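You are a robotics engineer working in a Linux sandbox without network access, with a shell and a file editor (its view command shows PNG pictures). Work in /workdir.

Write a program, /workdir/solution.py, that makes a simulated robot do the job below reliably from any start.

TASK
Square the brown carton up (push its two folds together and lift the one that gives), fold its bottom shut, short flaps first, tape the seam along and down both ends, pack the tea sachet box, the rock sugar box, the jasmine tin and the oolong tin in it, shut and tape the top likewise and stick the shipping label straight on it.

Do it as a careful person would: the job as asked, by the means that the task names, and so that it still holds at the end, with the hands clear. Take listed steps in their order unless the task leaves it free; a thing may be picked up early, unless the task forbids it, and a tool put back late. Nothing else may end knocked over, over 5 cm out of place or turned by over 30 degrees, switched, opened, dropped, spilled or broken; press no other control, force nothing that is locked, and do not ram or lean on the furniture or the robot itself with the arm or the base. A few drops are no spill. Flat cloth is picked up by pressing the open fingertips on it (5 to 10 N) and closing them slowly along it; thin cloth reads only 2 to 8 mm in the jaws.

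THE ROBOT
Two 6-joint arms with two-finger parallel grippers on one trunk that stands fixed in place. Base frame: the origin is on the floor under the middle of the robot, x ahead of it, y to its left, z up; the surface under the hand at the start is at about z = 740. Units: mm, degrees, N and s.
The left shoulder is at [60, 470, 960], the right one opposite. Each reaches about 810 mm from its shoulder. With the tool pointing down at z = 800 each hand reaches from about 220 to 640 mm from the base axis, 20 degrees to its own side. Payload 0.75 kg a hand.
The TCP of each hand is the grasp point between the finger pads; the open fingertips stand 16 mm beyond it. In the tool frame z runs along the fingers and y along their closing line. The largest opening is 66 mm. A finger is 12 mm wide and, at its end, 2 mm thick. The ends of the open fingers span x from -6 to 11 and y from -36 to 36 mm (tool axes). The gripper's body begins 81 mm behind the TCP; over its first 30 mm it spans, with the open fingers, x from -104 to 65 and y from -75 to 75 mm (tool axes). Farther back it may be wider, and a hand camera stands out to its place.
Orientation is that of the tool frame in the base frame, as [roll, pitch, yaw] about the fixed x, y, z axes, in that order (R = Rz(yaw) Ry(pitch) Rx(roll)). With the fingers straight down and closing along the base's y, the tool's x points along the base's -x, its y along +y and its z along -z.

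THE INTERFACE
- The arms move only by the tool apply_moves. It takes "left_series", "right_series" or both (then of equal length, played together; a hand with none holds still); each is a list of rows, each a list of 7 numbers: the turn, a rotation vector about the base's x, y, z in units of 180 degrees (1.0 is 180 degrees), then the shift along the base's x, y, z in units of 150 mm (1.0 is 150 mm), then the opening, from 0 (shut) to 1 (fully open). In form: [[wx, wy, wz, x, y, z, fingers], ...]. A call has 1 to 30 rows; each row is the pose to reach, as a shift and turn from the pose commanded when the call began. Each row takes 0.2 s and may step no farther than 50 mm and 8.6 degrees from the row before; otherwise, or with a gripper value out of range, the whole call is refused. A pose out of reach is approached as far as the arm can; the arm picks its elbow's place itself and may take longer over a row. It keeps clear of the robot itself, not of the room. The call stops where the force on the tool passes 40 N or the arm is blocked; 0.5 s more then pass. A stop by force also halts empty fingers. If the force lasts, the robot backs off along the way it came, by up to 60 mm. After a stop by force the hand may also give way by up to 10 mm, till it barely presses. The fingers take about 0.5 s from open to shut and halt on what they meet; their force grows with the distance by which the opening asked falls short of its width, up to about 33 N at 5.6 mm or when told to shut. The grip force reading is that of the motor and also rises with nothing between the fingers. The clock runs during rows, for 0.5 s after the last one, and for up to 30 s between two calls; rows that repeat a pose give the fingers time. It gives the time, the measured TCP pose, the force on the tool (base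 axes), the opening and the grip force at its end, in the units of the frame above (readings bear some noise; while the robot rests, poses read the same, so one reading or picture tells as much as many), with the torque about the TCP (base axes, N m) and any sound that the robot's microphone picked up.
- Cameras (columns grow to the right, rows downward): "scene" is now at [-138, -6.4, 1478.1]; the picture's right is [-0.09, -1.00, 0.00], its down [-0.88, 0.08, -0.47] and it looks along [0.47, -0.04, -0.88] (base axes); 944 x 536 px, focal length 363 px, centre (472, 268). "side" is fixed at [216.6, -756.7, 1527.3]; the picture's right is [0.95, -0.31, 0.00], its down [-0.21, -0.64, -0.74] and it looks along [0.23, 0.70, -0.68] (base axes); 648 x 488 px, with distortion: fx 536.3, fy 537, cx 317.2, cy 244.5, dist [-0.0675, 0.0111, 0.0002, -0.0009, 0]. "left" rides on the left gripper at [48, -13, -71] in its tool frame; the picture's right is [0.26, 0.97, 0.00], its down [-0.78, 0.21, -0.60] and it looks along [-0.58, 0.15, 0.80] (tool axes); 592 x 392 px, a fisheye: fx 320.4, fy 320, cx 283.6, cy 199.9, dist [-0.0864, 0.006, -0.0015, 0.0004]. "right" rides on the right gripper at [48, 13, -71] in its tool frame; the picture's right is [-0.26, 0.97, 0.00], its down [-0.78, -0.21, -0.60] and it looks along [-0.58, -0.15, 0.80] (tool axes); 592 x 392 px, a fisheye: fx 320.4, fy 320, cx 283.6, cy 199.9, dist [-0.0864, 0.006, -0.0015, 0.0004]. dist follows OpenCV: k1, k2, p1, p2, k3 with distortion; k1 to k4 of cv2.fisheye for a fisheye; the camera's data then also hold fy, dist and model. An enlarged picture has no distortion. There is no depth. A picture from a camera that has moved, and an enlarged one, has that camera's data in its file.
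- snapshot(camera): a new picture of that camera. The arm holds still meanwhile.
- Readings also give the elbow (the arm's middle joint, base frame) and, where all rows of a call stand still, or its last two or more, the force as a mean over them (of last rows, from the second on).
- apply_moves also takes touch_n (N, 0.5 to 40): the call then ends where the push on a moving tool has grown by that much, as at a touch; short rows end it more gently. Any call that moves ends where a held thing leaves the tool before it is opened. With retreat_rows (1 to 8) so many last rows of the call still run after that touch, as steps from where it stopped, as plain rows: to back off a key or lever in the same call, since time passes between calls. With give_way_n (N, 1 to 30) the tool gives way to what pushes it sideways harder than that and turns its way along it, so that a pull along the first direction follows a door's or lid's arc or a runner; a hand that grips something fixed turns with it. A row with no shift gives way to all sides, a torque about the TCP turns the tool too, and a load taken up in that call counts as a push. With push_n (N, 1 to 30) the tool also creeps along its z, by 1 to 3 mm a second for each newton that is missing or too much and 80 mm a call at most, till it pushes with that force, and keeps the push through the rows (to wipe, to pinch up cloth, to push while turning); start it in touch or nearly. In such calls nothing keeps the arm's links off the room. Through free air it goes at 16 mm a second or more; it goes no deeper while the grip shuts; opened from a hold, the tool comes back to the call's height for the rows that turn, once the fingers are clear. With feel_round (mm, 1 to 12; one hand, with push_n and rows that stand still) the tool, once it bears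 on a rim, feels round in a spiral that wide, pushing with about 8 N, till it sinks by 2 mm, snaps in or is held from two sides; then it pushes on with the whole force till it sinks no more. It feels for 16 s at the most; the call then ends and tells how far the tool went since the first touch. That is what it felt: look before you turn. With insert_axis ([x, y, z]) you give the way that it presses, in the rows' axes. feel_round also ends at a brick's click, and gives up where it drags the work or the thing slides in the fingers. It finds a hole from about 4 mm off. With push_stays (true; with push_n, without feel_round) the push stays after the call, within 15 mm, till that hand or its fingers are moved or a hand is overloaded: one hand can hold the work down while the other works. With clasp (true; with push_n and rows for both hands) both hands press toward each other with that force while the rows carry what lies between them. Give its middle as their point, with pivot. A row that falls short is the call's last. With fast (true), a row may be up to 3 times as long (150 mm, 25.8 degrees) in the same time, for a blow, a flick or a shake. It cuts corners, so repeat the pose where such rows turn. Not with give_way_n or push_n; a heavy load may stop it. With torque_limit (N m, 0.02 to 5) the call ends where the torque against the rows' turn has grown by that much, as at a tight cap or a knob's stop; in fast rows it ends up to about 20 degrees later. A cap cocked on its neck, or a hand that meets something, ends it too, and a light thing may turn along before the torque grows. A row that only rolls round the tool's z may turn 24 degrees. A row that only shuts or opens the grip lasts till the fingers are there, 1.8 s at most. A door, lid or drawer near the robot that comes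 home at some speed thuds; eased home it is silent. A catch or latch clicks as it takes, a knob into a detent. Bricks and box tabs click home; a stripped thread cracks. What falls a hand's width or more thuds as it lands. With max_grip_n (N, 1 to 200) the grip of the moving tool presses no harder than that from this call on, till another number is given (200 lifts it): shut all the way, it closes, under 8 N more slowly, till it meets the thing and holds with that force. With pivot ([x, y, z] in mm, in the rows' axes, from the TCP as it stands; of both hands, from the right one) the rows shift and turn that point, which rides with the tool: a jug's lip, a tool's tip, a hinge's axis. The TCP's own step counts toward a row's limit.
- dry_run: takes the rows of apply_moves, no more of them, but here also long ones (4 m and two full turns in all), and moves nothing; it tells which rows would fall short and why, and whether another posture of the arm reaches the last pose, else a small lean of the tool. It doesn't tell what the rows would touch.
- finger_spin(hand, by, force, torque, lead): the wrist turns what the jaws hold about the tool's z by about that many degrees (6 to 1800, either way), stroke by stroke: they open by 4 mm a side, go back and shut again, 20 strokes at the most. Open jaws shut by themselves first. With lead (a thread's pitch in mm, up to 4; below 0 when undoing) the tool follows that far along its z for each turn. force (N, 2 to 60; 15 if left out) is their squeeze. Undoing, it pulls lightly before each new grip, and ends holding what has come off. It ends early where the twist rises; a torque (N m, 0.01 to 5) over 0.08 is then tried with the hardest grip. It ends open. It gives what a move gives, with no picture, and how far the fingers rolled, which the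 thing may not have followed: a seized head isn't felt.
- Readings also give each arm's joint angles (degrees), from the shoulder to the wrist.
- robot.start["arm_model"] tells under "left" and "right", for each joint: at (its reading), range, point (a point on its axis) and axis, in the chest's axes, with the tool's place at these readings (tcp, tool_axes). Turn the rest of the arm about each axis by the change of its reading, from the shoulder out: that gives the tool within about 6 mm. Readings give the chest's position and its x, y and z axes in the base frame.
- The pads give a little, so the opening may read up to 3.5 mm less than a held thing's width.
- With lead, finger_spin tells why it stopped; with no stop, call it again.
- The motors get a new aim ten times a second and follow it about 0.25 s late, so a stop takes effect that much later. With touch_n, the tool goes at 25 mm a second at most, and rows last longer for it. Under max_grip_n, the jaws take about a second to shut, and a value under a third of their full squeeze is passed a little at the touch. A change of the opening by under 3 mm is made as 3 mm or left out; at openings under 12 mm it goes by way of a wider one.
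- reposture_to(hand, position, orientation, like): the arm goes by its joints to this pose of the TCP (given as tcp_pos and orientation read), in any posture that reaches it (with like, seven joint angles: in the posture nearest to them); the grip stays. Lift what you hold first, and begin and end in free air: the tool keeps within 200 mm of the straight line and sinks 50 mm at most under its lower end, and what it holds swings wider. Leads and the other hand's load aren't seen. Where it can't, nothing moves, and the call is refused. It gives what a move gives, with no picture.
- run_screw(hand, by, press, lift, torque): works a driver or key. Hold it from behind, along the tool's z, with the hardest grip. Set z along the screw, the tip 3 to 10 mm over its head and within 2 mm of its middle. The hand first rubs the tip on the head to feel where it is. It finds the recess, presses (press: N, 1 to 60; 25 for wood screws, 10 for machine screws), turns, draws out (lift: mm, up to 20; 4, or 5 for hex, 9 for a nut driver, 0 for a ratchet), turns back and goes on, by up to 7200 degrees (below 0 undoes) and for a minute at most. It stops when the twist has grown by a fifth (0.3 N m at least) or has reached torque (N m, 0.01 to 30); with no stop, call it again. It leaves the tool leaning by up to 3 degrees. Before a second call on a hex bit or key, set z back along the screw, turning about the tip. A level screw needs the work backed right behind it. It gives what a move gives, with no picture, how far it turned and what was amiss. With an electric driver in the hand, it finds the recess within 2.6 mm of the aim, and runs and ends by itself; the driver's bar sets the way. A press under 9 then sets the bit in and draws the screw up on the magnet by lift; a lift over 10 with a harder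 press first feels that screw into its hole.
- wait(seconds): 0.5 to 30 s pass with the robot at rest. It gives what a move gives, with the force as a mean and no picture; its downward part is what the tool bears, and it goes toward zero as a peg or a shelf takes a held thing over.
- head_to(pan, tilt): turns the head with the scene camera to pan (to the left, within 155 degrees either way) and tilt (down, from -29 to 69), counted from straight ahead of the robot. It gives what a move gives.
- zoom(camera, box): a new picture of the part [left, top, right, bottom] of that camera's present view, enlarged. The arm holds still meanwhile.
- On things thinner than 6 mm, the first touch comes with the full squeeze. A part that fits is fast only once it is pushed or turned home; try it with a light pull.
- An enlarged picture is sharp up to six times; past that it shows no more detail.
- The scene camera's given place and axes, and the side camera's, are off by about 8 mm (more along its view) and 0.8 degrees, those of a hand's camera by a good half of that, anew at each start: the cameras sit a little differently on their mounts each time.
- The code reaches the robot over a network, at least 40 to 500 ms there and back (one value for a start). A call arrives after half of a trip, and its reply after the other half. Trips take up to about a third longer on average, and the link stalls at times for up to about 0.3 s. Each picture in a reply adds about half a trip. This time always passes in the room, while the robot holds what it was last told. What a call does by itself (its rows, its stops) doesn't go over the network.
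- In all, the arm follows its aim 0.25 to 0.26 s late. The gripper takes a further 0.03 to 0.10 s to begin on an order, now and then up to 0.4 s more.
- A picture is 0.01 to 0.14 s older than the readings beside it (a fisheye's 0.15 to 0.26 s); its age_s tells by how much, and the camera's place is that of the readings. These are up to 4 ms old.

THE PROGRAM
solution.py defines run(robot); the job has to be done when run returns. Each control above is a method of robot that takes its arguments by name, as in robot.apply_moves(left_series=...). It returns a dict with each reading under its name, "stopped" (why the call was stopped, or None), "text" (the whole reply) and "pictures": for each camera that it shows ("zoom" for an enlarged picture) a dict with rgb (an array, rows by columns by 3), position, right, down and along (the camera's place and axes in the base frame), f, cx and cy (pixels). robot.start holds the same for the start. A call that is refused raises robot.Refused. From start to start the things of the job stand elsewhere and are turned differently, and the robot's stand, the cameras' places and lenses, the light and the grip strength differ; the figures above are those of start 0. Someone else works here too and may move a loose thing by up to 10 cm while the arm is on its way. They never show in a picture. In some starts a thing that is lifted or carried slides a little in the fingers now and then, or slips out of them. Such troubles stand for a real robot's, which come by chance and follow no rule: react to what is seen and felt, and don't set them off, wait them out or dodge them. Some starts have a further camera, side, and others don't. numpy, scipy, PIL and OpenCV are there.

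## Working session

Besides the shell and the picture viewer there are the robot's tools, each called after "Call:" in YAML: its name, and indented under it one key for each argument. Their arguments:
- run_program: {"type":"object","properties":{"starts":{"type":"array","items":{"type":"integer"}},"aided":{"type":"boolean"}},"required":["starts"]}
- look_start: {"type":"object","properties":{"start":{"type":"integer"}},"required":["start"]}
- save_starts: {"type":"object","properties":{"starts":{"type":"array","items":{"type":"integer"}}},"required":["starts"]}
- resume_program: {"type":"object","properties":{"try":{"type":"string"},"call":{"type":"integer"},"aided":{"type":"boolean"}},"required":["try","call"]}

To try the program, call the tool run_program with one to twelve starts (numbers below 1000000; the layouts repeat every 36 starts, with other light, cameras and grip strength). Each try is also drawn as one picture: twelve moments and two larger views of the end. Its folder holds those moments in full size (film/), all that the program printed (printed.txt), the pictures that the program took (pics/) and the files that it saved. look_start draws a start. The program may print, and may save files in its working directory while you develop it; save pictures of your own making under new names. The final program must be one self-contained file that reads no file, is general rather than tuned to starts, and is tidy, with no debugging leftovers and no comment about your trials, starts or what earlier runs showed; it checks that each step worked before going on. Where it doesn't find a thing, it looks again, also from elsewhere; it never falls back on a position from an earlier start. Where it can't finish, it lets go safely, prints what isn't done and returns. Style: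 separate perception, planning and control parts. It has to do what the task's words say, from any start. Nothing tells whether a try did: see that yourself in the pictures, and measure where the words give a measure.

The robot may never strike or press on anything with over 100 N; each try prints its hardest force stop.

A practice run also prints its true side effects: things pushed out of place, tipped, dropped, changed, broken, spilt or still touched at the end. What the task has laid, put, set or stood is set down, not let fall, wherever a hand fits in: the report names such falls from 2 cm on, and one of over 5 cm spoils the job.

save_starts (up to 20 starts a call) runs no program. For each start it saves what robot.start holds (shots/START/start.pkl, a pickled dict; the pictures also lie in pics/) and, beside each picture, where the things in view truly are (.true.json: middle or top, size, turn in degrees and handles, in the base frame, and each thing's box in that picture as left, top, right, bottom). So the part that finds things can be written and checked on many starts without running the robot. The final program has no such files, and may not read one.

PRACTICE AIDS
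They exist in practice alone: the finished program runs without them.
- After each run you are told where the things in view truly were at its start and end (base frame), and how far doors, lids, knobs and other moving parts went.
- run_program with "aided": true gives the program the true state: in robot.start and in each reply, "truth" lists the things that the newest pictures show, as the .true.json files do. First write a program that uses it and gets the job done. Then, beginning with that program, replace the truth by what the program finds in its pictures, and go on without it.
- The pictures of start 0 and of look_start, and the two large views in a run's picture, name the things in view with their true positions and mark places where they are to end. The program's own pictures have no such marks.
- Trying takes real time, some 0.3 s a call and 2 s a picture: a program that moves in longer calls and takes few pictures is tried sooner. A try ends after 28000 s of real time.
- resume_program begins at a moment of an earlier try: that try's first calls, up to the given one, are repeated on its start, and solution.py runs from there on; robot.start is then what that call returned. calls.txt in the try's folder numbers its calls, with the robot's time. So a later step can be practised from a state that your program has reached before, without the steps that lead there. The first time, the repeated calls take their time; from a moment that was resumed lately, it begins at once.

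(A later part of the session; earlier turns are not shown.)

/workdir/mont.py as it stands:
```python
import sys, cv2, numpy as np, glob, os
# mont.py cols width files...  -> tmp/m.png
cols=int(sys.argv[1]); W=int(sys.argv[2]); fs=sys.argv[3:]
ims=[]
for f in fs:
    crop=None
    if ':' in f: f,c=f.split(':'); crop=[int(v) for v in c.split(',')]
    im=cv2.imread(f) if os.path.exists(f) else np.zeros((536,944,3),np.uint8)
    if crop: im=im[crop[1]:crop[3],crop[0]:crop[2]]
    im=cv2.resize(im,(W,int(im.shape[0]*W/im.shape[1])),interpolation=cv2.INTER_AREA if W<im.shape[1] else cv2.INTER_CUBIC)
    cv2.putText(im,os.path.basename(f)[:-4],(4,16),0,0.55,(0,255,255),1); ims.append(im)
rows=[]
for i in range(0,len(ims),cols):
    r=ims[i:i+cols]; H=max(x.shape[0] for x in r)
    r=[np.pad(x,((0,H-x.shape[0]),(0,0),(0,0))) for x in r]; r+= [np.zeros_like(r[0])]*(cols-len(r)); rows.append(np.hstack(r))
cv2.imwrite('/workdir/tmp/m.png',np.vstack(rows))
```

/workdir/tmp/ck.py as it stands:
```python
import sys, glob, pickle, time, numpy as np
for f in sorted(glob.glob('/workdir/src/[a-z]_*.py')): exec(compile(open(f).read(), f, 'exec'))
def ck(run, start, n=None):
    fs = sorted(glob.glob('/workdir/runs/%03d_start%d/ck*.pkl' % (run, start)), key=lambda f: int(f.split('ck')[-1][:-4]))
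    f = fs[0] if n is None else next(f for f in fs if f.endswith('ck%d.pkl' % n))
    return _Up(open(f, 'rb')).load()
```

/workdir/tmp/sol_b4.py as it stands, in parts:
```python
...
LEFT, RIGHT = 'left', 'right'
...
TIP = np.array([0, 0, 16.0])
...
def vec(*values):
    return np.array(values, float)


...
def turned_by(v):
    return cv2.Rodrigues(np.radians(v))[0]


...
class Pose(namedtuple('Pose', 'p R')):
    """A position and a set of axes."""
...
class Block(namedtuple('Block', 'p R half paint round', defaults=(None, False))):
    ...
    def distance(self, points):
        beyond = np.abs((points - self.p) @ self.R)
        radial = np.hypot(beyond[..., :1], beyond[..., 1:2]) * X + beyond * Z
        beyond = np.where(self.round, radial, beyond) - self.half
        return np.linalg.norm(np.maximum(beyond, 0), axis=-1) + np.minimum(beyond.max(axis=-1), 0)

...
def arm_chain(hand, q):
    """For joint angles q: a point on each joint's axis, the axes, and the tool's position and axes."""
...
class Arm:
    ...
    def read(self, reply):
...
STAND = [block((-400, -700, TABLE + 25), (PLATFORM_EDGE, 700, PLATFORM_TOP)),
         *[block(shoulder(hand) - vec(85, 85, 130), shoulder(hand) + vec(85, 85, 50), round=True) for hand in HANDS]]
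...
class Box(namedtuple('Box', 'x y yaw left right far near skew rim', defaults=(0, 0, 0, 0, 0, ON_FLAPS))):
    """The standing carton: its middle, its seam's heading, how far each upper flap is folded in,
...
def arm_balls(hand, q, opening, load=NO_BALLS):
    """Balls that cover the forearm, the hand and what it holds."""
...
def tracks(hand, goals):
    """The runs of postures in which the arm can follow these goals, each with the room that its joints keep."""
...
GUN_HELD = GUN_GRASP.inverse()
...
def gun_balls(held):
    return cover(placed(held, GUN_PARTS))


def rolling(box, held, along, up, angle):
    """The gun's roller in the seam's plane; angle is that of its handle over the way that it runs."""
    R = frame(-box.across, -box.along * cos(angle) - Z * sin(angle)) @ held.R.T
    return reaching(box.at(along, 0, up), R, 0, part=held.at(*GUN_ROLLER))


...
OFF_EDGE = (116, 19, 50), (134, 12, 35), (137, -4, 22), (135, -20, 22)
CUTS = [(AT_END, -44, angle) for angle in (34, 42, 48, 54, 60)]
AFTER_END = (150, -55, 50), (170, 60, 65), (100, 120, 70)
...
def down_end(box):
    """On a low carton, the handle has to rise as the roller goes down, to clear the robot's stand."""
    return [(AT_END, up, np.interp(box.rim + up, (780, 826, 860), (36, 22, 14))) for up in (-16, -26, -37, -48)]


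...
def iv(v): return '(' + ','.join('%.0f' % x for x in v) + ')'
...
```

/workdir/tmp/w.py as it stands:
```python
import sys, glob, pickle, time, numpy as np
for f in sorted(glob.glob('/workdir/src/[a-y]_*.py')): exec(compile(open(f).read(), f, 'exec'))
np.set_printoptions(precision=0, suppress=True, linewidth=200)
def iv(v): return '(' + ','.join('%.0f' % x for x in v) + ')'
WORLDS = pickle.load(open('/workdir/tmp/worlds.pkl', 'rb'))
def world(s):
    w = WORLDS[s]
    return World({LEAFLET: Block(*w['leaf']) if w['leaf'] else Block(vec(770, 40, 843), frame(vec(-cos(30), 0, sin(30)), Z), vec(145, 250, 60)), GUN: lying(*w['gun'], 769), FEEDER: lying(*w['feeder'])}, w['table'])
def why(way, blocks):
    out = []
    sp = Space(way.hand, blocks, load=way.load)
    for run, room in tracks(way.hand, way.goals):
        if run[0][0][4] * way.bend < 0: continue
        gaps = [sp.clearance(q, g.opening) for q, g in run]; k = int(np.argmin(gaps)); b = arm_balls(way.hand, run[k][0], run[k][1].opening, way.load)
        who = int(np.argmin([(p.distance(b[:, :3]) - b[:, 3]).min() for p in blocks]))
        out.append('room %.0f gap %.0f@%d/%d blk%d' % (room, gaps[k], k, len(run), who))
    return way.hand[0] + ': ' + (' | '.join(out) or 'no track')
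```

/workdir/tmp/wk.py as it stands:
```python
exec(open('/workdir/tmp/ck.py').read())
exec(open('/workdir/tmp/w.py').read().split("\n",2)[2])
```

```bash
cd /workdir; cat > tmp/t5.py <<'E'
exec(open('tmp/wk.py').read())
J=ck(103,5,730)[0]
box=Box(362,18,138,90,90,90,90,-1,844)
held=Pose(GUN_HELD.p+vec(5,-1,5), turned_by(vec(0,-4,0))@GUN_HELD.R)
st=[(-150,-40,142),(-128,12,130),(-90,12,90),(0,12,70),(100,12,65),*OFF_EDGE,*down_end(box),CUTS[-2],*AFTER_END]
goals=[rolling(box,held,*s) for s in st]
print(J.motion[RIGHT].offsets)
for run,room in tracks(RIGHT,goals):
    if run[0][0][4]>0: continue
    print('room',room)
    for q,g in run[-22:]:
        b=arm_balls(RIGHT,q,22,gun_balls(held))
        print(iv(g.p+g.R@TIP),iv(q-J.motion[RIGHT].offsets),'stand %.0f'%min((p.distance(b[:,:3])-b[:,3]).min() for p in STAND), 'wrist',iv(arm_chain(RIGHT,q)[0][3]),iv(arm_chain(RIGHT,q)[0][4]))
E
OMP_NUM_THREADS=1 python3 tmp/t5.py
```

```text
[ 1.  1. -0. -3.  3.  3.]
room 7.278845238616029
(169,221,928) (94,55,64,74,-59,-118) stand 27 wrist (13,73,936) (13,73,936)
(178,213,939) (93,52,68,73,-58,-112) stand 41 wrist (22,64,948) (22,64,948)
(187,204,950) (92,49,72,72,-57,-106) stand 50 wrist (32,54,959) (32,54,959)
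(196,195,960) (91,46,75,71,-56,-101) stand 58 wrist (42,45,971) (42,45,971)
(206,187,971) (90,43,78,70,-55,-95) stand 65 wrist (52,36,983) (52,36,983)
(215,178,982) (89,40,81,69,-54,-90) stand 70 wrist (62,27,994) (62,27,994)
(206,187,976) (90,42,78,70,-54,-93) stand 62 wrist (52,35,988) (52,35,988)
(197,195,970) (91,44,75,71,-55,-95) stand 54 wrist (43,44,982) (43,44,982)
(188,203,964) (92,46,72,73,-56,-98) stand 45 wrist (34,52,976) (34,52,976)
(191,200,983) (92,44,73,74,-55,-98) stand 53 wrist (37,49,995) (37,49,995)
(193,198,1003) (91,41,74,75,-54,-98) stand 56 wrist (40,46,1015) (40,46,1015)
(196,195,1022) (91,39,74,76,-52,-98) stand 54 wrist (44,43,1035) (44,43,1035)
(199,192,1042) (90,37,74,78,-51,-99) stand 55 wrist (47,40,1055) (47,40,1055)
(202,189,1061) (90,35,74,80,-50,-100) stand 60 wrist (50,37,1074) (50,37,1074)
(205,186,1081) (90,33,73,82,-49,-101) stand 68 wrist (53,34,1094) (53,34,1094)
(208,184,1100) (89,31,72,85,-48,-102) stand 79 wrist (57,31,1114) (57,31,1114)
(219,174,1111) (88,29,74,84,-47,-102) stand 92 wrist (68,21,1124) (68,21,1124)
(230,164,1121) (87,26,76,84,-46,-101) stand 105 wrist (79,11,1135) (79,11,1135)
(240,154,1132) (85,24,78,85,-44,-101) stand 118 wrist (89,1,1146) (89,1,1146)
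(251,145,1143) (84,22,80,85,-43,-101) stand 131 wrist (100,-9,1157) (100,-9,1157)
(262,135,1153) (83,19,81,86,-41,-101) stand 145 wrist (111,-19,1168) (111,-19,1168)
(273,125,1164) (81,17,82,86,-39,-102) stand 158 wrist (122,-29,1178) (122,-29,1178)
```

```bash
cd /workdir; grep -n "JOINT_LOW\|JOINT_HIGH\|STAND =\|PLATFORM" -A1 src/a_geom.py src/d_shapes.py | head -40; sed -n '/^STAND/,/^$/p' src/d_shapes.py; grep -h "STOP" runs/10[03]_start*/log.txt runs/099_start*/log.txt| sed 's/.*STOP//; s/row [0-9]*//' | cut -c1-70 | sort | uniq -c; ls runs/103_start5/pics | tail -4; python3 mont.py 2 900 $(ls runs/103_start5/film/* | tail -3)
```

```text
src/a_geom.py:30:PLATFORM_EDGE, PLATFORM_TOP = 165.0, 833.0
src/a_geom.py-31-
src/a_geom.py:32:JOINT_LOW = np.array([-173, -102, 6, -173, -103, -173.0])
src/a_geom.py:33:JOINT_HIGH = np.array([173, 68, 174, 173, 124, 173.0])
src/a_geom.py-34-UPPER_ARM, FOREARM, HAND_LENGTH = np.array([60.0, 0, 300]), 300.0, 199.7
--
src/a_geom.py:196:    return [q for q in both if (q >= JOINT_LOW).all() and (q <= JOINT_HIGH).all()]
src/a_geom.py-197-
--
src/d_shapes.py:31:STAND = [block((-400, -700, TABLE + 25), (PLATFORM_EDGE, 700, PLATFORM_TOP)),
src/d_shapes.py-32-         *[block(shoulder(hand) - vec(85, 85, 130), shoulder(hand) + vec(85, 85, 50), round=True) for hand in HANDS]]
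STAND = [block((-400, -700, TABLE + 25), (PLATFORM_EDGE, 700, PLATFORM_TOP)),
         *[block(shoulder(hand) - vec(85, 85, 130), shoulder(hand) + vec(85, 85, 50), round=True) for hand in HANDS]]

      1  stopped in  (left hand): the force on the tool passed its limit at 46
      1  stopped in  (left hand): the force on the tool passed its limit at 48
      1  stopped in  (left hand): the force on the tool passed its limit at 51
      1  stopped in  (left hand): the force on the tool passed its limit at 52
      5  stopped in  (left hand): the held thing left the tool; the commanded 
      2  stopped in  (right hand): the arm was blocked (hand on something outs
      2  stopped in  (right hand): the arm was blocked (hand on the robot's bo
      2  stopped in  (right hand): the arm was blocked; the commanded pose is 
      9  stopped in  (right hand): the force on the tool passed its limit at 4
      1  stopped in  (right hand): the force on the tool passed its limit at 5
      4  stopped in  (right hand): the held thing left the tool; the commanded
849_zoom.json
849_zoom.png
878_zoom.json
878_zoom.png
```

View /workdir/runs/103_start5/film.png

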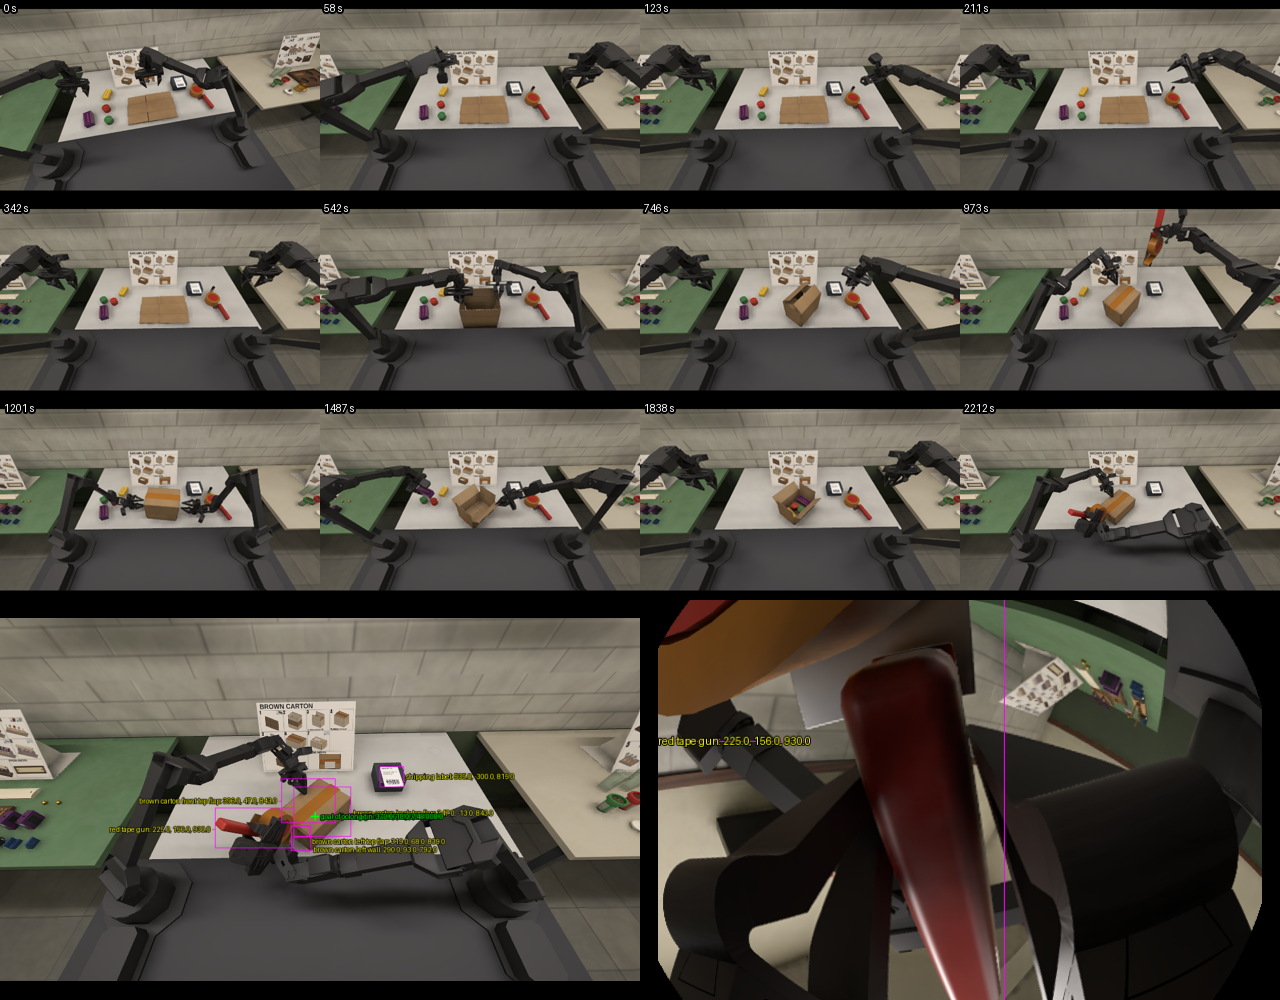

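```bash
cd /workdir; for f in runs/103_start*/log.txt runs/100_start*/log.txt runs/099_start*/log.txt; do grep -B1 "slant" $f | grep "see carton" | sed "s|.*see carton (\([^)]*\)).*|\1|" | awk -F, -v f=$f '{printf "%s(%s,%s,%s,%s) ", substr(f,6,11),$1,$2,$3,$9}'; done; echo; grep -v "^  \[" runs/103_start5/printed.txt | tail -12 | cut -c1-300; python3 mont.py 1 1000 runs/103_start5/pics/878_zoom.png:100,150,560,480
```

```text
103_start10(353,-27,143,917) 103_start10(354,-24,144,917) 103_start10(355,-25,144,917) 103_start10(353,-24,144,917) 103_start12(351,-13,140,917) 103_start12(342,-65,142,844) 103_start16(356,-14,140,917) 103_start16(367,-48,152,844) 103_start17(343,-21,142,917) 103_start17(363,-19,143,844) 103_start17(366,-19,144,844) 103_start17(368,-21,145,844) 103_start22(351,-24,143,917) 103_start22(344,-42,138,844) 103_start34(356,-14,140,917) 103_start34(364,-23,143,844) 103_start35(352,-22,147,917) 103_start4/(351,-15,140,917) 103_start4/(361,-27,142,844) 103_start5/(352,-21,142,917) 103_start5/(362,18,138,844) 100_start14(355,-16,141,917) 100_start14(352,-12,141,917) 100_start14(345,-22,144,844) 100_start18(351,-27,145,917) 100_start18(351,-29,145,917) 100_start18(350,-28,145,917) 100_start18(352,-28,145,917) 100_start20(351,-24,145,917) 100_start20(346,-24,145,917) 100_start22(361,-12,142,917) 100_start22(343,-25,137,844) 100_start22(343,-24,137,844) 100_start22(343,-24,136,844) 100_start23(334,4,135,917) 100_start23(319,-60,136,844) 100_start26(314,-16,135,917) 100_start26(313,-12,137,917) 100_start30(318,-19,137,917) 100_start30(307,-37,129,844) 100_start35(341,-3,147,917) 100_start35(346,-5,153,844) 100_start4/(352,-13,143,917) 099_start0/(345,-31,143,917) 099_start0/(339,-25,146,917) 099_start0/(332,-18,149,917) 099_start13(345,-17,140,917) 099_start13(345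,-17,140,917) 099_start13(343,-20,143,844) 099_start18(349,-25,145,917) 099_start18(344,-30,152,844) 099_start2/(351,-18,141,917) 099_start2/(343,-20,143,844) 099_start21(368,1,142,917) 099_start21(360,-21,143,844) 099_start26(319,-18,135,917) 099_start26(316,-15,136,917) 099_start26(352,40,149,844) 099_start26(351,40,150,844) 099_start26(352,35,151,844) 099_start30(304,-23,136,917) 099_start30(304,-25,137,917) 099_start31(352,-14,140,917) 099_start31(348,-18,144,844) 099_start4/(351,-14,141,917) 
```

View /workdir/tmp/m.png

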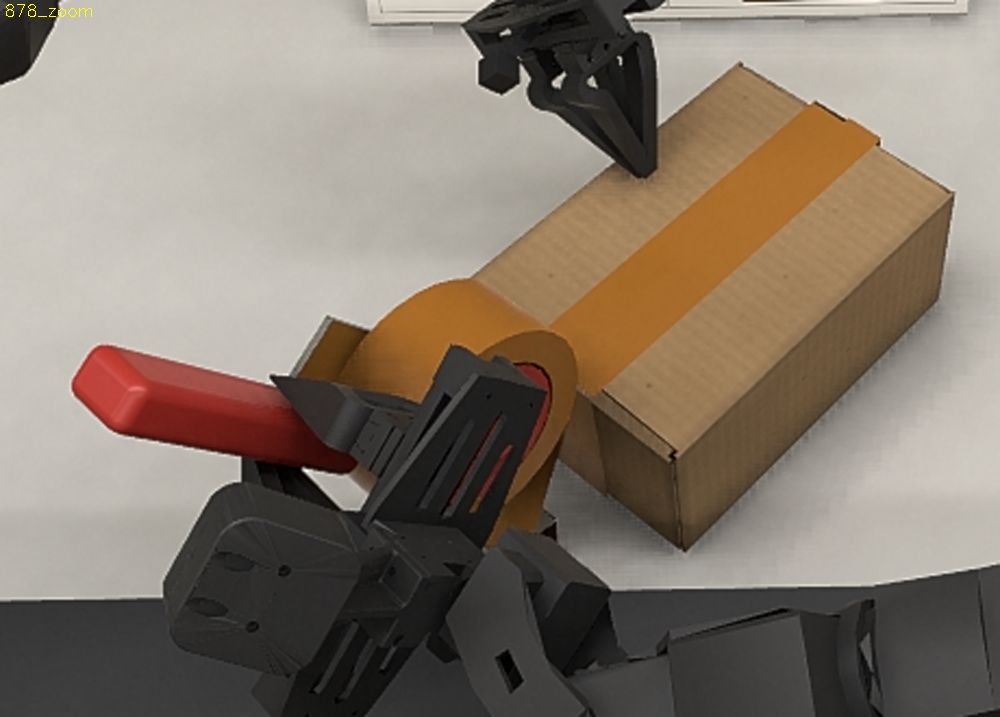

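```bash
cd /workdir; grep -rh "joints allow" runs/*/printed.txt runs/*/log.txt 2>/dev/null | cut -c1-200 | sort | uniq -c | sort -rn | head -5; grep -l "blocked;" runs/*/log.txt runs/*/printed.txt 2>/dev/null; tail -5 runs/103_start5/printed.txt | cut -c1-300; for r in 101 102; do ls -d runs/${r}_*; for d in runs/${r}_*; do head -3 $d/calls.txt; tail -1 $d/calls.txt; stat -c %y $d/calls.txt; done; done; stat -c %y runs/100_start4/calls.txt
```

```text
      2 dict_keys(['stopped', 'text', 'time_s', 'left_tcp_pos', 'left_orientation', 'left_contact_force', 'left_moment', 'left_gripper_width', 'left_gripper_force', 'left_joint angles', 'left_elbow', 'right_t
      1 right joints allow a turn about the tool's z of: [150.0, -200.0]
      1 right joints allow a turn about the tool's z of: [120.0, -220.0]
      1 left joints allow a turn about the tool's z of: [210.0, -130.0]
      1 left joints allow a turn about the tool's z of: [140.0, -200.0]
runs/103_start5/log.txt
runs/101_start5
1 0.2 s snapshot
2 0.8 s snapshot
3 1.3 s snapshot
6 2.8 s snapshot
1970-01-01 00:00:00.000000000 +0000
runs/102_start7
1 0.2 s snapshot
2 0.6 s snapshot
3 1.0 s snapshot
6 2.1 s snapshot
1970-01-01 00:00:00.000000000 +0000
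1970-01-01 00:00:00.000000000 +0000
```

```bash
cd /workdir; cat > tmp/t5b.py <<'E'
import re,glob
for D in sorted(glob.glob('runs/103_start*/')+glob.glob('runs/100_start*/')+glob.glob('runs/099_start*/')):
    try: L=open(D+'moves.txt').read().split('\n')
    except: continue
    o=[]
    for l in L:
        m=re.search(r'\[(\d+)\] run_tape<tape \| r (.*)',l)
        if m: o.append(m[1]+' '+re.sub(r' w.*','',m[2]))
    print(D[5:-1],' | '.join(o))
E
python3 tmp/t5b.py | cut -c1-230; grep -n "swin" runs/099_start26/roll.txt | tail -12 | cut -c1-150
```

```text
099_start0 
099_start1 
099_start13 491 p(260,94,1233) miss(4,-6,4) r2 F(0,6,-1) | 635 p(258,93,1233) miss(4,-3,4) r1 F(0,5,-2) | 1078 p(250,85,1161) miss(3,-1,4) r1 F(1,6,-2)
099_start18 451 p(259,78,1231) miss(1,-0,4) r1 F(0,6,-3)
099_start2 560 p(261,91,1238) miss(3,-3,3) r1 F(-0,6,-2) | 1015 p(247,85,1168) miss(4,-4,-1) r1 F(0,6,-3)
099_start21 469 p(273,103,1237) miss(0,-2,-1) r1 F(1,4,-4) | 917 p(265,80,1164) miss(-0,-3,0) r2 F(1,6,-3)
099_start26 484 p(237,100,1236) miss(4,-3,-2) r2 F(0,7,-1) | 966 p(246,136,1164) miss(1,-4,-1) r1 F(-0,6,-5) | 1203 p(242,126,1166) miss(4,-3,0) r1 F(-2,-1,-6)
099_start3 
099_start30 512 p(212,89,1244) miss(6,-4,3) r1 F(-0,7,-2) | 654 p(211,85,1244) miss(5,-4,1) r2 F(0,6,-3)
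099_start31 388 p(263,90,1232) miss(2,-2,1) r2 F(0,5,-3) | 855 p(253,84,1162) miss(1,-4,2) r1 F(1,4,-3)
099_start34 
099_start4 407 p(266,96,1233) miss(2,-4,-2) r2 F(0,5,-3)
100_start1 
100_start14 699 p(265,97,1237) miss(2,-3,-1) r2 F(1,6,-2) | 1137 p(252,83,1158) miss(3,-3,7) r2 F(0,5,-3)
100_start18 
100_start20 566 p(248,77,1237) miss(3,-4,3) r1 F(0,2,-4)
100_start22 389 p(279,100,1233) miss(2,-3,1) r2 F(1,5,-4)
100_start23 400 p(250,115,1232) miss(4,-3,5) r2 F(0,7,-3) | 954 p(234,53,1157) miss(1,-4,6) r1 F(0,5,-3)
100_start26 476 p(230,100,1237) miss(4,-1,-2) r1 F(0,6,-2)
100_start3 
100_start30 487 p(225,90,1243) miss(4,-4,1) r2 F(-0,7,-2)
100_start34 
100_start35 435 p(239,95,1236) miss(5,-3,4) r1 F(0,0,-6) | 879 p(236,83,1167) miss(0,-5,-3) r1 F(1,0,-5)
100_start4 406 p(265,96,1233) miss(3,-4,-0) r2 F(0,4,-3)
103_start10 411 p(256,79,1236) miss(7,-1,4) r2 F(-0,1,-6) | 636 p(261,81,1234) miss(5,-3,5) r1 F(0,0,-6)
103_start12 397 p(260,92,1241) miss(3,-1,-1) r2 F(1,5,-4) | 838 p(247,34,1167) miss(-2,-1,1) r1 F(-0,4,-3)
103_start16 458 p(273,95,1236) miss(-1,-2,-3) r2 F(0,5,-3) | 911 p(265,44,1163) miss(-4,-3,-3) r2 F(1,1,-7)
103_start17 903 p(265,82,1168) miss(2,-1,3) r1 F(1,6,-4) | 1057 p(265,82,1166) miss(3,-2,6) r1 F(-0,5,-3) | 1227 p(268,77,1168) miss(3,-0,4) r2 F(2,4,-3)
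103_start22 445 p(262,83,1232) miss(5,-1,2) r2 F(0,2,-5) | 923 p(265,74,1160) miss(2,-3,1) r1 F(2,6,-5)
103_start34 419 p(266,96,1239) miss(4,-5,2) r1 F(1,5,-2) | 910 p(269,78,1169) miss(1,-4,-3) r1 F(0,4,-2)
103_start35 474 p(250,78,1243) miss(4,-6,-5) r1 F(0,2,-4)
103_start4 413 p(269,99,1231) miss(4,-2,1) r1 F(0,5,-3) | 909 p(274,80,1159) miss(1,-3,1) r2 F(2,4,-4)
103_start5 363 p(258,86,1238) miss(3,-5,1) r1 F(1,5,-2)
103_start7 
103_start8 
103_start9 
8:rip 1  [344] swin at(-150,3,-47) miss(0,-3,-1) ff0 F(1,-3,-2) w23.8 TRUE (-169,18,-81) g131 ax -6,1
22:snap rip 2  [363] swin at(-149,4,-47) miss(-1,-4,-1) ff0 F(2,-2,-3) w24.1 TRUE (-168,24,-78) g132 ax -7,2
36:snap rip 2  [383] swin at(-148,6,-48) miss(-2,-6,-0) ff0 F(3,-3,-3) w24.1 TRUE (-155,17,-60) g139 ax -3,3
42:rip rip 2  [456] swin at(-93,5,25) miss(-2,-5,-3) ff0 F(-0,-3,-5) w21.8 TRUE (-99,35,16) g89 ax -1,8
52:rip rip 10  [473] swin at(138,-0,-24) miss(-3,0,4) ff0 F(2,0,-3) w21.8 TRUE (136,2,-24) g22 ax 1,0
62:snap 1  [483] swin at(154,-2,-56) miss(-4,3,1) ff0 F(-6,-5,-5) w23.5 TRUE (173,2,-67) g57 ax 0,1
78:rip rip 3  [939] swin at(-93,-5,23) miss(-2,5,-1) ff0 F(-2,6,-5) w21.8 TRUE (-104,26,14) g89 ax 1,8
89:rip rip 13  [957] swin at(137,4,-20) miss(-2,-4,0) ff0 F(1,1,-3) w21.8 TRUE (130,5,-22) g23 ax 5,-0
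97:snap 1  [965] swin at(153,-2,-55) miss(-3,2,-0) ff0 F(-3,-5,-3) w23.1 TRUE (168,4,-67) g58 ax 5,1
125:rip rip 3  [1176] swin at(-93,-3,23) miss(-2,3,-1) ff0 F(-3,6,-6) w21.8 TRUE (-105,28,15) g89 ax 3,8
136:rip rip 13  [1194] swin at(137,6,-20) miss(-2,-6,-0) ff0 F(0,2,-2) w21.8 TRUE (128,6,-17) g22 ax 3,0
144:snap 1  [1202] swin at(153,-1,-54) miss(-3,1,-1) ff0 F(-1,-1,-7) w23.5 TRUE (168,6,-66) g58 ax 5,1
```

```bash
cd /workdir; grep -v NONE runs/103_start9/log.txt | awk -F'[][]' '$2>150 && $2<275' | cut -c1-200 | head -40; tail -30 runs/103_start9/sq.txt; grep -n "raise_fold" runs/103_start9/moves.txt | cut -c1-200;  sed -n '/^# ---- The lying carton/,/^# ---- The standing/p' src/g_ways.py; python3 mont.py 2 800 runs/103_start9/trouble261.png runs/103_start35/trouble483.png runs/103_start35/trouble544.png runs/103_start35/trouble143.png
```

```text
  [175] see carton (320,-8,1,1) 0.81/1430 n1 err(-0,1) y-0.2 
  [175] place (360,20,0) wish 0/1 rate 0.47 footing 80 cpu 9
  [186] see carton (318,-9,1,1) 0.72/2230 n3 err(1,1) y-0.2 
  [209] see carton (358,19,0,1) 0.78/1960 n1 err(-0,-0) y-0.2 
  [222] see carton (357,19,0,1) 0.76/2990 n3 err(0,-1) y-0.1 
  [248] push h5.8 OK
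  [261] see carton (360,177,-0,54) 0.87/2060 n1 err(-1,1) y0.2 BBF:0 BW:126 F
  [261] TROUBLE there is no room for the arms @ persist:2193 square_up:2327 nudge_back:2344 approach:2131
  [261]  | l p(300,471,1061) miss(-2,-1,-3) r1 F(2,1,-0) w7.6 | r p(296,-469,1058) miss(2,-1,0) r0 F(4,-0,2) w6.8
  [272] see carton (360,177,0,54) 0.85/2020 n1 err(-1,1) y0.2 BBF:0 BW:126 F
  [272] TROUBLE there is no room for the arms @ persist:2193 square_up:2327 nudge_back:2344 approach:2131
  [272]  | l p(299,470,1056) miss(-1,-0,1) r0 F(3,-0,2) w21.6 | r p(300,-469,1057) miss(-1,-1,0) r0 F(3,-1,2) w20.8
[223] close ff0 R18.3/17.6 L12.4 gap392.3 miss0.0 FR(-0,1) FL(3,2)
[224] close ff0 R17.5/17.6 L12.4 gap388.9 miss0.0 FR(-0,2) FL(2,2)
[225] close ff0 R17.3/17.6 L10.4 gap388.4 miss0.1 FR(-0,1) FL(1,2)
[226] close ff0 R17.2/17.6 L7.8 gap388.5 miss0.2 FR(-1,2) FL(1,2)
[227] close ff0 R14.7/14.6 L7.7 gap386.9 miss-1.2 FR(-0,2) FL(1,2)
[228] close ff0 R11.5/11.6 L7.7 gap386.9 miss-1.1 FR(-0,2) FL(1,2)
[229] close ff0 R8.6/8.6 L7.7 gap386.8 miss-1.2 FR(-0,1) FL(2,1)
[230] close ff0 R4.9/5.6 L7.6 gap387.1 miss-0.7 FR(-1,1) FL(0,1)
[231] close ff0 R3.3/2.6 L7.6 gap386.3 miss-1.1 FR(-3,6) FL(2,2)
[232] close ff0 R3.2/-0.4 L7.5 gap386.3 miss-1.0 FR(-7,16) FL(1,2)
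[233] close ff0 R13.5/14.2 L2.5 gap388.8 miss-0.5 FR(1,-2) FL(2,2)
[234] close ff0 R9.7/9.0 L2.5 gap387.0 miss-2.2 FR(1,2) FL(4,2)
[235] close ff0 R8.3/9.0 L2.5 gap386.4 miss0.8 FR(-1,1) FL(2,1)
[236] close ff0 R8.6/9.0 L2.5 gap382.4 miss0.5 FR(-1,2) FL(2,2)
[237] close ff0 R8.9/9.0 L2.5 gap378.6 miss0.3 FR(-1,2) FL(2,1)
[238] close ff0 R8.9/9.0 L2.7 gap375.0 miss0.4 FR(-2,2) FL(3,1)
[239] close ff0 R8.6/9.0 L2.7 gap371.2 miss0.1 FR(-2,1) FL(3,3)
[240] close ff0 R8.8/9.0 L2.7 gap367.9 miss0.4 FR(-2,2) FL(3,3)
[241] close ff0 R9.5/9.0 L2.7 gap364.2 miss0.2 FR(-2,1) FL(3,5)
[242] close ff0 R8.5/9.0 L2.7 gap362.7 miss2.2 FR(-4,1) FL(4,5)
[243] close ff0 R8.2/9.0 L2.6 gap362.5 miss5.3 FR(-10,4) FL(4,6)
[244] push_ ff8 R9.4/9.0 L2.6 gap362.3 miss-0.9 FR(-5,-2) FL(4,-3)
[245] push_ ff16 R10.7/9.0 L3.3 gap361.8 miss-1.5 FR(-14,-2) FL(12,-3)
[246] push_ ff24 R11.3/9.0 L3.7 gap361.8 miss-1.5 FR(-21,-3) FL(20,-3)
[247] push_ ff31 R12.4/9.0 L5.0 gap361.3 miss-1.7 FR(-29,-2) FL(29,-2)
[248] push_ ff31 R74.9/50.3 L5.9 gap344.6 miss-13.5 FR(-30,11) FL(32,-4)
101:  [249] raise_fold<square_up | l p(363,143,747) miss(2,2,1) r0 F(1,1,-0) w7.6 | r p(352,-102,893) miss(4,-4,2) r0 F(-3,-6,1) w6.8
102:  [250] raise_fold<square_up | r p(353,-83,892) miss(2,4,5) r1 F(-3,-8,14) w7.2
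103:  [251] raise_fold<square_up | l p(366,194,754) miss(-1,1,-1) r1 F(2,-0,-2) w7.6
104:  [252] raise_fold<square_up | l p(364,215,903) miss(1,-0,0) r1 F(0,-0,-2) w7.6
105:  [253] raise_fold<square_up | r p(352,22,812) miss(3,16,28) r5 F(-3,-5,1) w6.8
106:  [255] raise_fold<square_up | r p(356,-91,905) miss(0,-1,-0) r0 F(3,3,-0) w6.8
107:  [256] raise_fold<square_up | r p(358,-93,965) miss(-2,0,-0) r1 F(0,1,-2) w6.8
# ---- The lying carton

SQUARING_SLIDE = 62  # how far the carton slides to the left as it is opened
STANDING_PLACES = places(Box(0, 0, 90), (290, 310, 275), (0, -20, 20, 40), (90,))


def rim_of(tube):
    """Small balls round the flat carton."""
    sides = [(x, z) for x in np.linspace(-185, 185, 9) for z in np.linspace(-125, 125, 7) if abs(x) > 180 or abs(z) > 120]
    return vec(*[(*tube.pose().at(x, 0, z), 4) for x, z in sides])


def rim_gap(tube, blocks):
    return stacked(blocks).distance(rim_of(tube)[:, :3]).min()


def carried(goal, balls):
    """Balls in the axes of the tool at this goal."""
    return np.column_stack([(balls[:, :3] - goal.p) @ goal.R, balls[:, 3]])


def drags(world, place):
    """Ever shorter parts of the flat carton's way to the place: where it gets to, and the ways of both hands."""
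    tube, blocks = world[CARTON], world.blocks()
    spots = [vec(x, BOARD, z) for x in (-150, -105, -50, 0, 50, 105, 150) for z in (-100, -50, 0, 50, 100)]
    for count in (13, 9, 6, 4):
        stations = shifts(tube, place, 12, -75)[:count]
        middles, ways = vec(*[station.pose().p for station in stations]), []
        for hand in HANDS:
            paths = [vec(*[station.pose().at(*spot) for station in stations]) for spot in spots]
            paths = [path for path in paths
                     if ((path - middles)[:, 1] * OUTWARD[hand]).min() > 95 and min(map(world.inland, path)) > 5]
            paths.sort(key=lambda path: np.linalg.norm(path.mean(axis=0) - vec(360, 120 * OUTWARD[hand] - 40, TABLE)))
            options = (dragging(hand, path, lean) for lean in (22, 35, 8) for path in paths[:8])
            ways += itertools.islice((way for way in options if rate(way, blocks)[0] > 0.6), 1)
        if len(ways) == 2 and min(rim_gap(station, blocks) for station in stations) > min(rim_gap(tube, blocks), 0) - 8:
            yield stations[-1], ways


def at_fold(hand, tube, point, force=NO_FORCE, lean=18, part=TOE):
    return reaching(point, leaning(tube.left * OUTWARD[hand], lean), 6.6, force, part)


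def left_lean(opened):
    """The left hand leans away as the wall beside it rises."""
    return np.interp(opened, (32, 45, 58, 70), (18, 22, 34, 42))


@for_both
def beside_folds(hand, tube, gap, up):
    lean = left_lean(tube.opened) if hand == LEFT else 18
    return at_fold(hand, tube, tube.folds()[hand] + tube.left * OUTWARD[hand] * gap + Z * up, lean=lean)


def on_arc(tube, hinge, angle, force=NO_FORCE, up=0):
    """The right hand at the fold that rises round the hinge."""
    return at_fold(RIGHT, tube, hinge + 150 * (Z * sin(angle) - tube.left * cos(angle)) + Z * up, force)


def raising_fold(tube, foot, hinge, angle):
    """The left hand backs its fold at the foot while the right one pushes the other fold up."""
    push, lean = np.interp(angle, (16, 24, 32, 45, 80), (26, 20, 13, 10, 6)), left_lean(angle)
    way = unit(tube.left * (220 + 150 * cos(angle)) - Z * 150 * sin(angle))
    heel = foot + tube.left * 12 * cos(lean) - Z * 1.7
    return {LEFT: at_fold(LEFT, tube, heel, -tube.left * push * (way @ tube.left) - Z * 3, lean, HEEL),
            RIGHT: on_arc(tube, hinge, angle, way * push)}


def squaring_ways(tube):
    """All that the arms have to reach, once the carton lies here, till it stands."""
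    hinge, opened = tube.at(-110, 10), tube.slid(SQUARING_SLIDE)._replace(opened=86)
    left, right = each_hand(beside_folds(tube, 14, 60), beside_folds(tube, 0, 4))
    return [left, right._replace(goals=right.goals + [on_arc(tube, hinge, angle) for angle in (45, 90, 120, 142)]),
            Way(RIGHT, right.goals[1:], carried(right.goals[1], rim_of(tube))),
            *standing_ways(opened, STANDING_PLACES[0])]


def nudging(tube, by):
    """The open left hand pushes the opened carton to the right by the foot of its wall."""
    goals = [at_fold(LEFT, tube, tube.at(left, up), lean=55)._replace(opening=60)
             for left, up in ((150, 70), (135, 14), (113 - by, 14), (140 - by, 20), (165 - by, 90))]
    return Way(LEFT, goals)


@for_both
def pinching_ends(hand, pose, opening, back=0, up=0):
    """The fingers round a bottom short flap of the carton that has this pose."""
    R = pose.R @ frame(Z * cos(44) - Y * sin(44), -Y)
    return Goal(pose.at(110 * OUTWARD[hand], 20, -103 - back) + Z * up, R, opening)


def standing_up(tube, box):
    """The carton's poses from lying to standing on its top flaps."""
    start, end = tube.pose(), Pose(vec(box.x, box.y, TABLE + 125), frame(-Z, box.along))
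    turn = turn_of(end.R @ start.R.T)
    return [start, *[Pose(at_height(start.p + (end.p - start.p) * f, TABLE + 12 + 78 * cos(90 * f) + 125 * sin(90 * f)),
                          turned_by(turn * f) @ start.R) for f in np.linspace(0, 1, 11)], end]


def standing_ways(tube, box):
    poses = standing_up(tube, box)
    return each_hand(pinching_ends(poses[0], 50, 68, 110), pinching_ends(poses[0], 50, 68, 8),
                     *[pinching_ends(pose, 0) for pose in poses], pinching_ends(poses[-1], 40, up=48))


# ---- The standing carton
```

View /workdir/tmp/m.png

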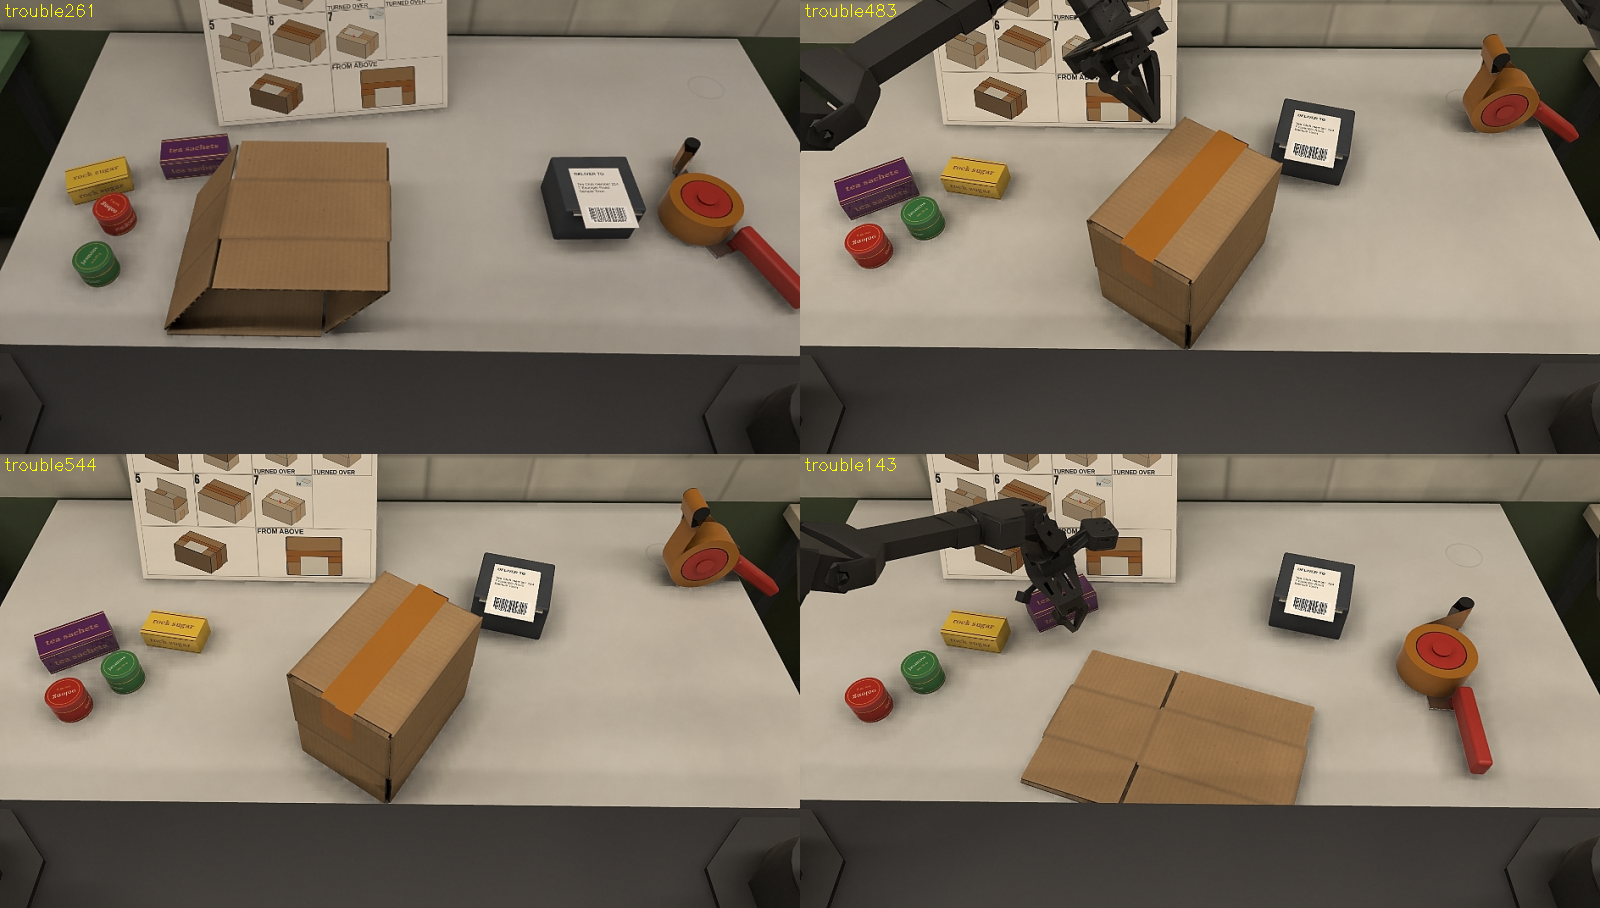

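```bash
cd /workdir; cat > tmp/rf.py <<'E'
import re,glob
for D in sorted(glob.glob('runs/103_start*/')+glob.glob('runs/100_start*/')+glob.glob('runs/099_start*/')):
    try: L=open(D+'moves.txt').read().split('\n'); log=open(D+'log.txt').read(); sq=open(D+'sq.txt').read().split('\n')
    except: continue
    R=[l for l in L if 'raise_fold' in l]
    for k in range(0,len(R)-6,7):
        n=int(re.search(r'\[(\d+)\]',R[k])[1])
        def g(l,h):
            m=re.search(h+r' p\(([-\d,]+)\) miss\(([-\d,]+)\) r\d+ F\(([-\d,]+)\)',l); return [eval(x) for x in m.groups()]
        seen=[(int(a),eval(b)) for a,b in re.findall(r'\[(\d+)\] see carton \(([-\d,]+)\)',log)]
        b=[v for c,v in seen if c<n][-1]; a=([v for c,v in seen if c>n]+[(0,0,0,0)])[0]
        l0=g(R[k],'l'); r0=g(R[k],'r'); r1=g(R[k+1],'r'); r2=g(R[k+4],'r')
        s=[x for x in sq if x.startswith('[%d]'%(n-1))]
        f=lambda r:'y%d z%d m%d,%d F%d,%d'%(r[0][1]-l0[0][1],r[0][2],r[1][1],r[1][2],r[2][1],r[2][2])
        print('%-7s'%D[5:-1].replace('_start',':'),'slid %3d op %2d'%(a[1]-b[1],a[3]),'L y%d m%d F%d'%(l0[0][1]-b[1],l0[1][1],l0[2][1]),'|',f(r0),'|',f(r1),'|',f(r2),'|',s and ' '.join(s[0].split()[3:6:2]))
E
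python3 tmp/rf.py; sed -n '/^class Tube/,/^class Box/p' src/d_shapes.py; grep -n "^TOE\|^TIP\|HEEL =" src/*.py
```

```text
099:0   slid  61 op 90 L y134 m0 F3 | y-246 z899 m-4,0 F-4,0 | y-227 z895 m2,6 F-5,11 | y-118 z838 m12,5 F-8,16 | R81.3/54.4 gap342.5
099:1   slid  47 op 91 L y122 m4 F2 | y-242 z896 m-4,1 F-5,0 | y-224 z894 m5,5 F-8,13 | y-113 z841 m12,1 F-9,16 | R76.2/52.3 gap344.6
099:13  slid  58 op 91 L y118 m3 F1 | y-238 z895 m-4,1 F-4,0 | y-222 z893 m6,5 F-7,13 | y-111 z831 m13,9 F-8,12 | R68.2/51.5 gap345.7
099:18  slid  49 op 89 L y130 m4 F2 | y-246 z899 m-4,1 F-6,0 | y-227 z896 m3,6 F-6,11 | y-119 z848 m10,-3 F-12,19 | R82.9/55.0 gap343.3
099:2   slid  53 op 91 L y127 m3 F0 | y-241 z894 m-4,0 F-5,0 | y-223 z892 m5,5 F-8,14 | y-111 z841 m11,-3 F-11,19 | R74.3/49.6 gap342.3
099:21  slid  56 op 91 L y125 m2 F1 | y-242 z895 m-5,1 F-6,0 | y-224 z893 m4,5 F-8,14 | y-113 z838 m11,3 F-10,15 | R75.0/51.5 gap343.9
099:26  slid  62 op 89 L y131 m2 F2 | y-244 z899 m-5,0 F-5,0 | y-228 z896 m5,6 F-7,12 | y-117 z836 m12,7 F-9,14 | R80.3/54.5 gap344.3
099:3   slid  20 op  1 L y133 m6 F-2 | y-239 z899 m-5,-2 F-4,-1 | y-226 z882 m7,18 F-4,-1 | y-126 z815 m18,28 F-5,0 | R77.0/53.3 gap345.4
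099:30  slid  45 op 92 L y122 m3 F2 | y-243 z891 m-3,1 F-5,-2 | y-226 z889 m6,5 F-9,14 | y-112 z846 m10,-10 F-12,22 | R65.0/46.9 gap348.7
099:31  slid  71 op 86 L y134 m2 F1 | y-247 z896 m-4,1 F-4,-1 | y-228 z893 m2,6 F-5,12 | y-120 z836 m12,5 F-8,16 | R71.3/52.0 gap346.4
099:4   slid  45 op 91 L y116 m4 F2 | y-235 z897 m-5,2 F-5,1 | y-219 z894 m5,7 F-9,14 | y-108 z840 m12,3 F-9,17 | R74.2/54.0 gap344.2
100:1   slid  49 op 91 L y124 m3 F0 | y-242 z895 m-4,1 F-3,1 | y-225 z894 m5,5 F-9,14 | y-112 z844 m10,-3 F-10,18 | R72.3/51.4 gap346.4
100:14  slid  62 op 90 L y130 m0 F2 | y-246 z895 m-4,2 F-4,0 | y-228 z894 m4,5 F-4,12 | y-118 z833 m12,8 F-8,14 | R76.2/52.0 gap344.1
100:18  slid  51 op 89 L y130 m2 F0 | y-247 z899 m-5,0 F-6,0 | y-229 z896 m3,6 F-6,12 | y-119 z846 m9,-2 F-11,18 | R78.8/55.2 gap345.7
100:20  slid  48 op 90 L y117 m3 F2 | y-239 z897 m-5,1 F-5,0 | y-222 z895 m5,5 F-6,14 | y-110 z844 m11,-2 F-12,20 | R67.5/53.7 gap351.3
100:22  slid  51 op 90 L y119 m4 F3 | y-235 z899 m-6,2 F-5,0 | y-223 z898 m8,5 F-12,12 | y-108 z846 m11,0 F-9,18 | R80.3/56.1 gap342.7
100:23  slid  57 op 90 L y128 m1 F2 | y-244 z894 m-5,2 F-5,0 | y-228 z893 m5,5 F-9,14 | y-115 z838 m10,3 F-11,17 | R71.3/51.6 gap347.5
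100:26  slid  60 op 90 L y132 m1 F1 | y-246 z898 m-4,1 F-6,0 | y-229 z896 m4,5 F-7,12 | y-119 z840 m12,4 F-10,16 | R78.2/53.9 gap345.6
100:3   slid  66 op 88 L y138 m3 F1 | y-246 z897 m-3,0 F-6,0 | y-228 z893 m4,6 F-6,12 | y-125 z827 m13,15 F-9,10 | R85.8/52.8 gap340.2
100:30  slid  62 op 91 L y126 m0 F2 | y-245 z891 m-4,1 F-5,0 | y-228 z889 m5,5 F-9,13 | y-119 z826 m14,11 F-7,11 | R67.2/47.5 gap347.9
100:34  slid 172 op 52 L y123 m3 F0 | y-242 z896 m-5,0 F-4,0 | y-227 z893 m6,5 F-12,16 | y-119 z816 m15,25 F-5,2 | R73.0/51.7 gap347.8
100:34  slid   3 op 52 L y112 m5 F-1 | y-252 z891 m-4,3 F-6,2 | y-231 z894 m1,3 F-7,16 | y-249 z889 m-4,5 F-5,-1 | []
class Tube(namedtuple('Tube', 'x y yaw opened')):
    """The carton lying on a long wall with its flaps out. Flat, it reaches out to the right of that wall."""

    @property
    def left(self):
        return toward(self.yaw + 90)

    def at(self, left, up=0):
        return vec(self.x, self.y, TABLE + up) + self.left * left

    def slid(self, left):
        x, y, _ = self.at(left)
        return self._replace(x=x, y=y)

    def folds(self):
        return {LEFT: self.at(110), RIGHT: self.at(-110 - 150 * cos(self.opened), 150 * sin(self.opened))}

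    def pose(self):
        """Its middle, with x to the left, y up and z from the bottom flaps to the top ones."""
        return Pose(self.at(-75 * cos(self.opened), BOARD + 75 * sin(self.opened)), frame(toward(self.yaw), self.left))

    def blocks(self):
        lean = -self.left * cos(self.opened) + Z * sin(self.opened)
        corners = [self.at(110, BOARD), self.at(-110, BOARD)]
        corners += [corners[1] + 150 * lean, corners[0] + 150 * lean]
        parts = []
        for a, b in zip(corners, corners[1:] + corners[:1]):
            inset, out = 2 * unit(b - a), np.cross(toward(self.yaw), unit(b - a)) * BOARD / 2
            parts.append(panel(a + inset + out, b - inset + out, toward(self.yaw), WALL / 2 + FLAP))
        return parts


def is_flat(thing):
    return isinstance(thing, Tube) and thing.opened == FLAT


class Box(namedtuple('Box', 'x y yaw left right far near skew rim', defaults=(0, 0, 0, 0, 0, ON_FLAPS))):
src/a_geom.py:36:TIP = np.array([0, 0, 16.0])
src/a_geom.py:37:TOE = np.array([-6, 0, 16.0])    # the fingertips' corner on their straight side
src/a_geom.py:38:HEEL = np.array([6, 0, 16.0])    # and on their tapered sideTraceback (most recent call last):
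  File "/workdir/tmp/rf.py", line 12, in <module>
    l0=g(R[k],'l'); r0=g(R[k],'r'); r1=g(R[k+1],'r'); r2=g(R[k+4],'r')
                       ~^^^^^^^^^^
  File "/workdir/tmp/rf.py", line 9, in g
    m=re.search(h+r' p\(([-\d,]+)\) miss\(([-\d,]+)\) r\d+ F\(([-\d,]+)\)',l); return [eval(x) for x in m.groups()]
                                                                                                        ^^^^^^^^
AttributeError: 'NoneType' object has no attribute 'groups'
```

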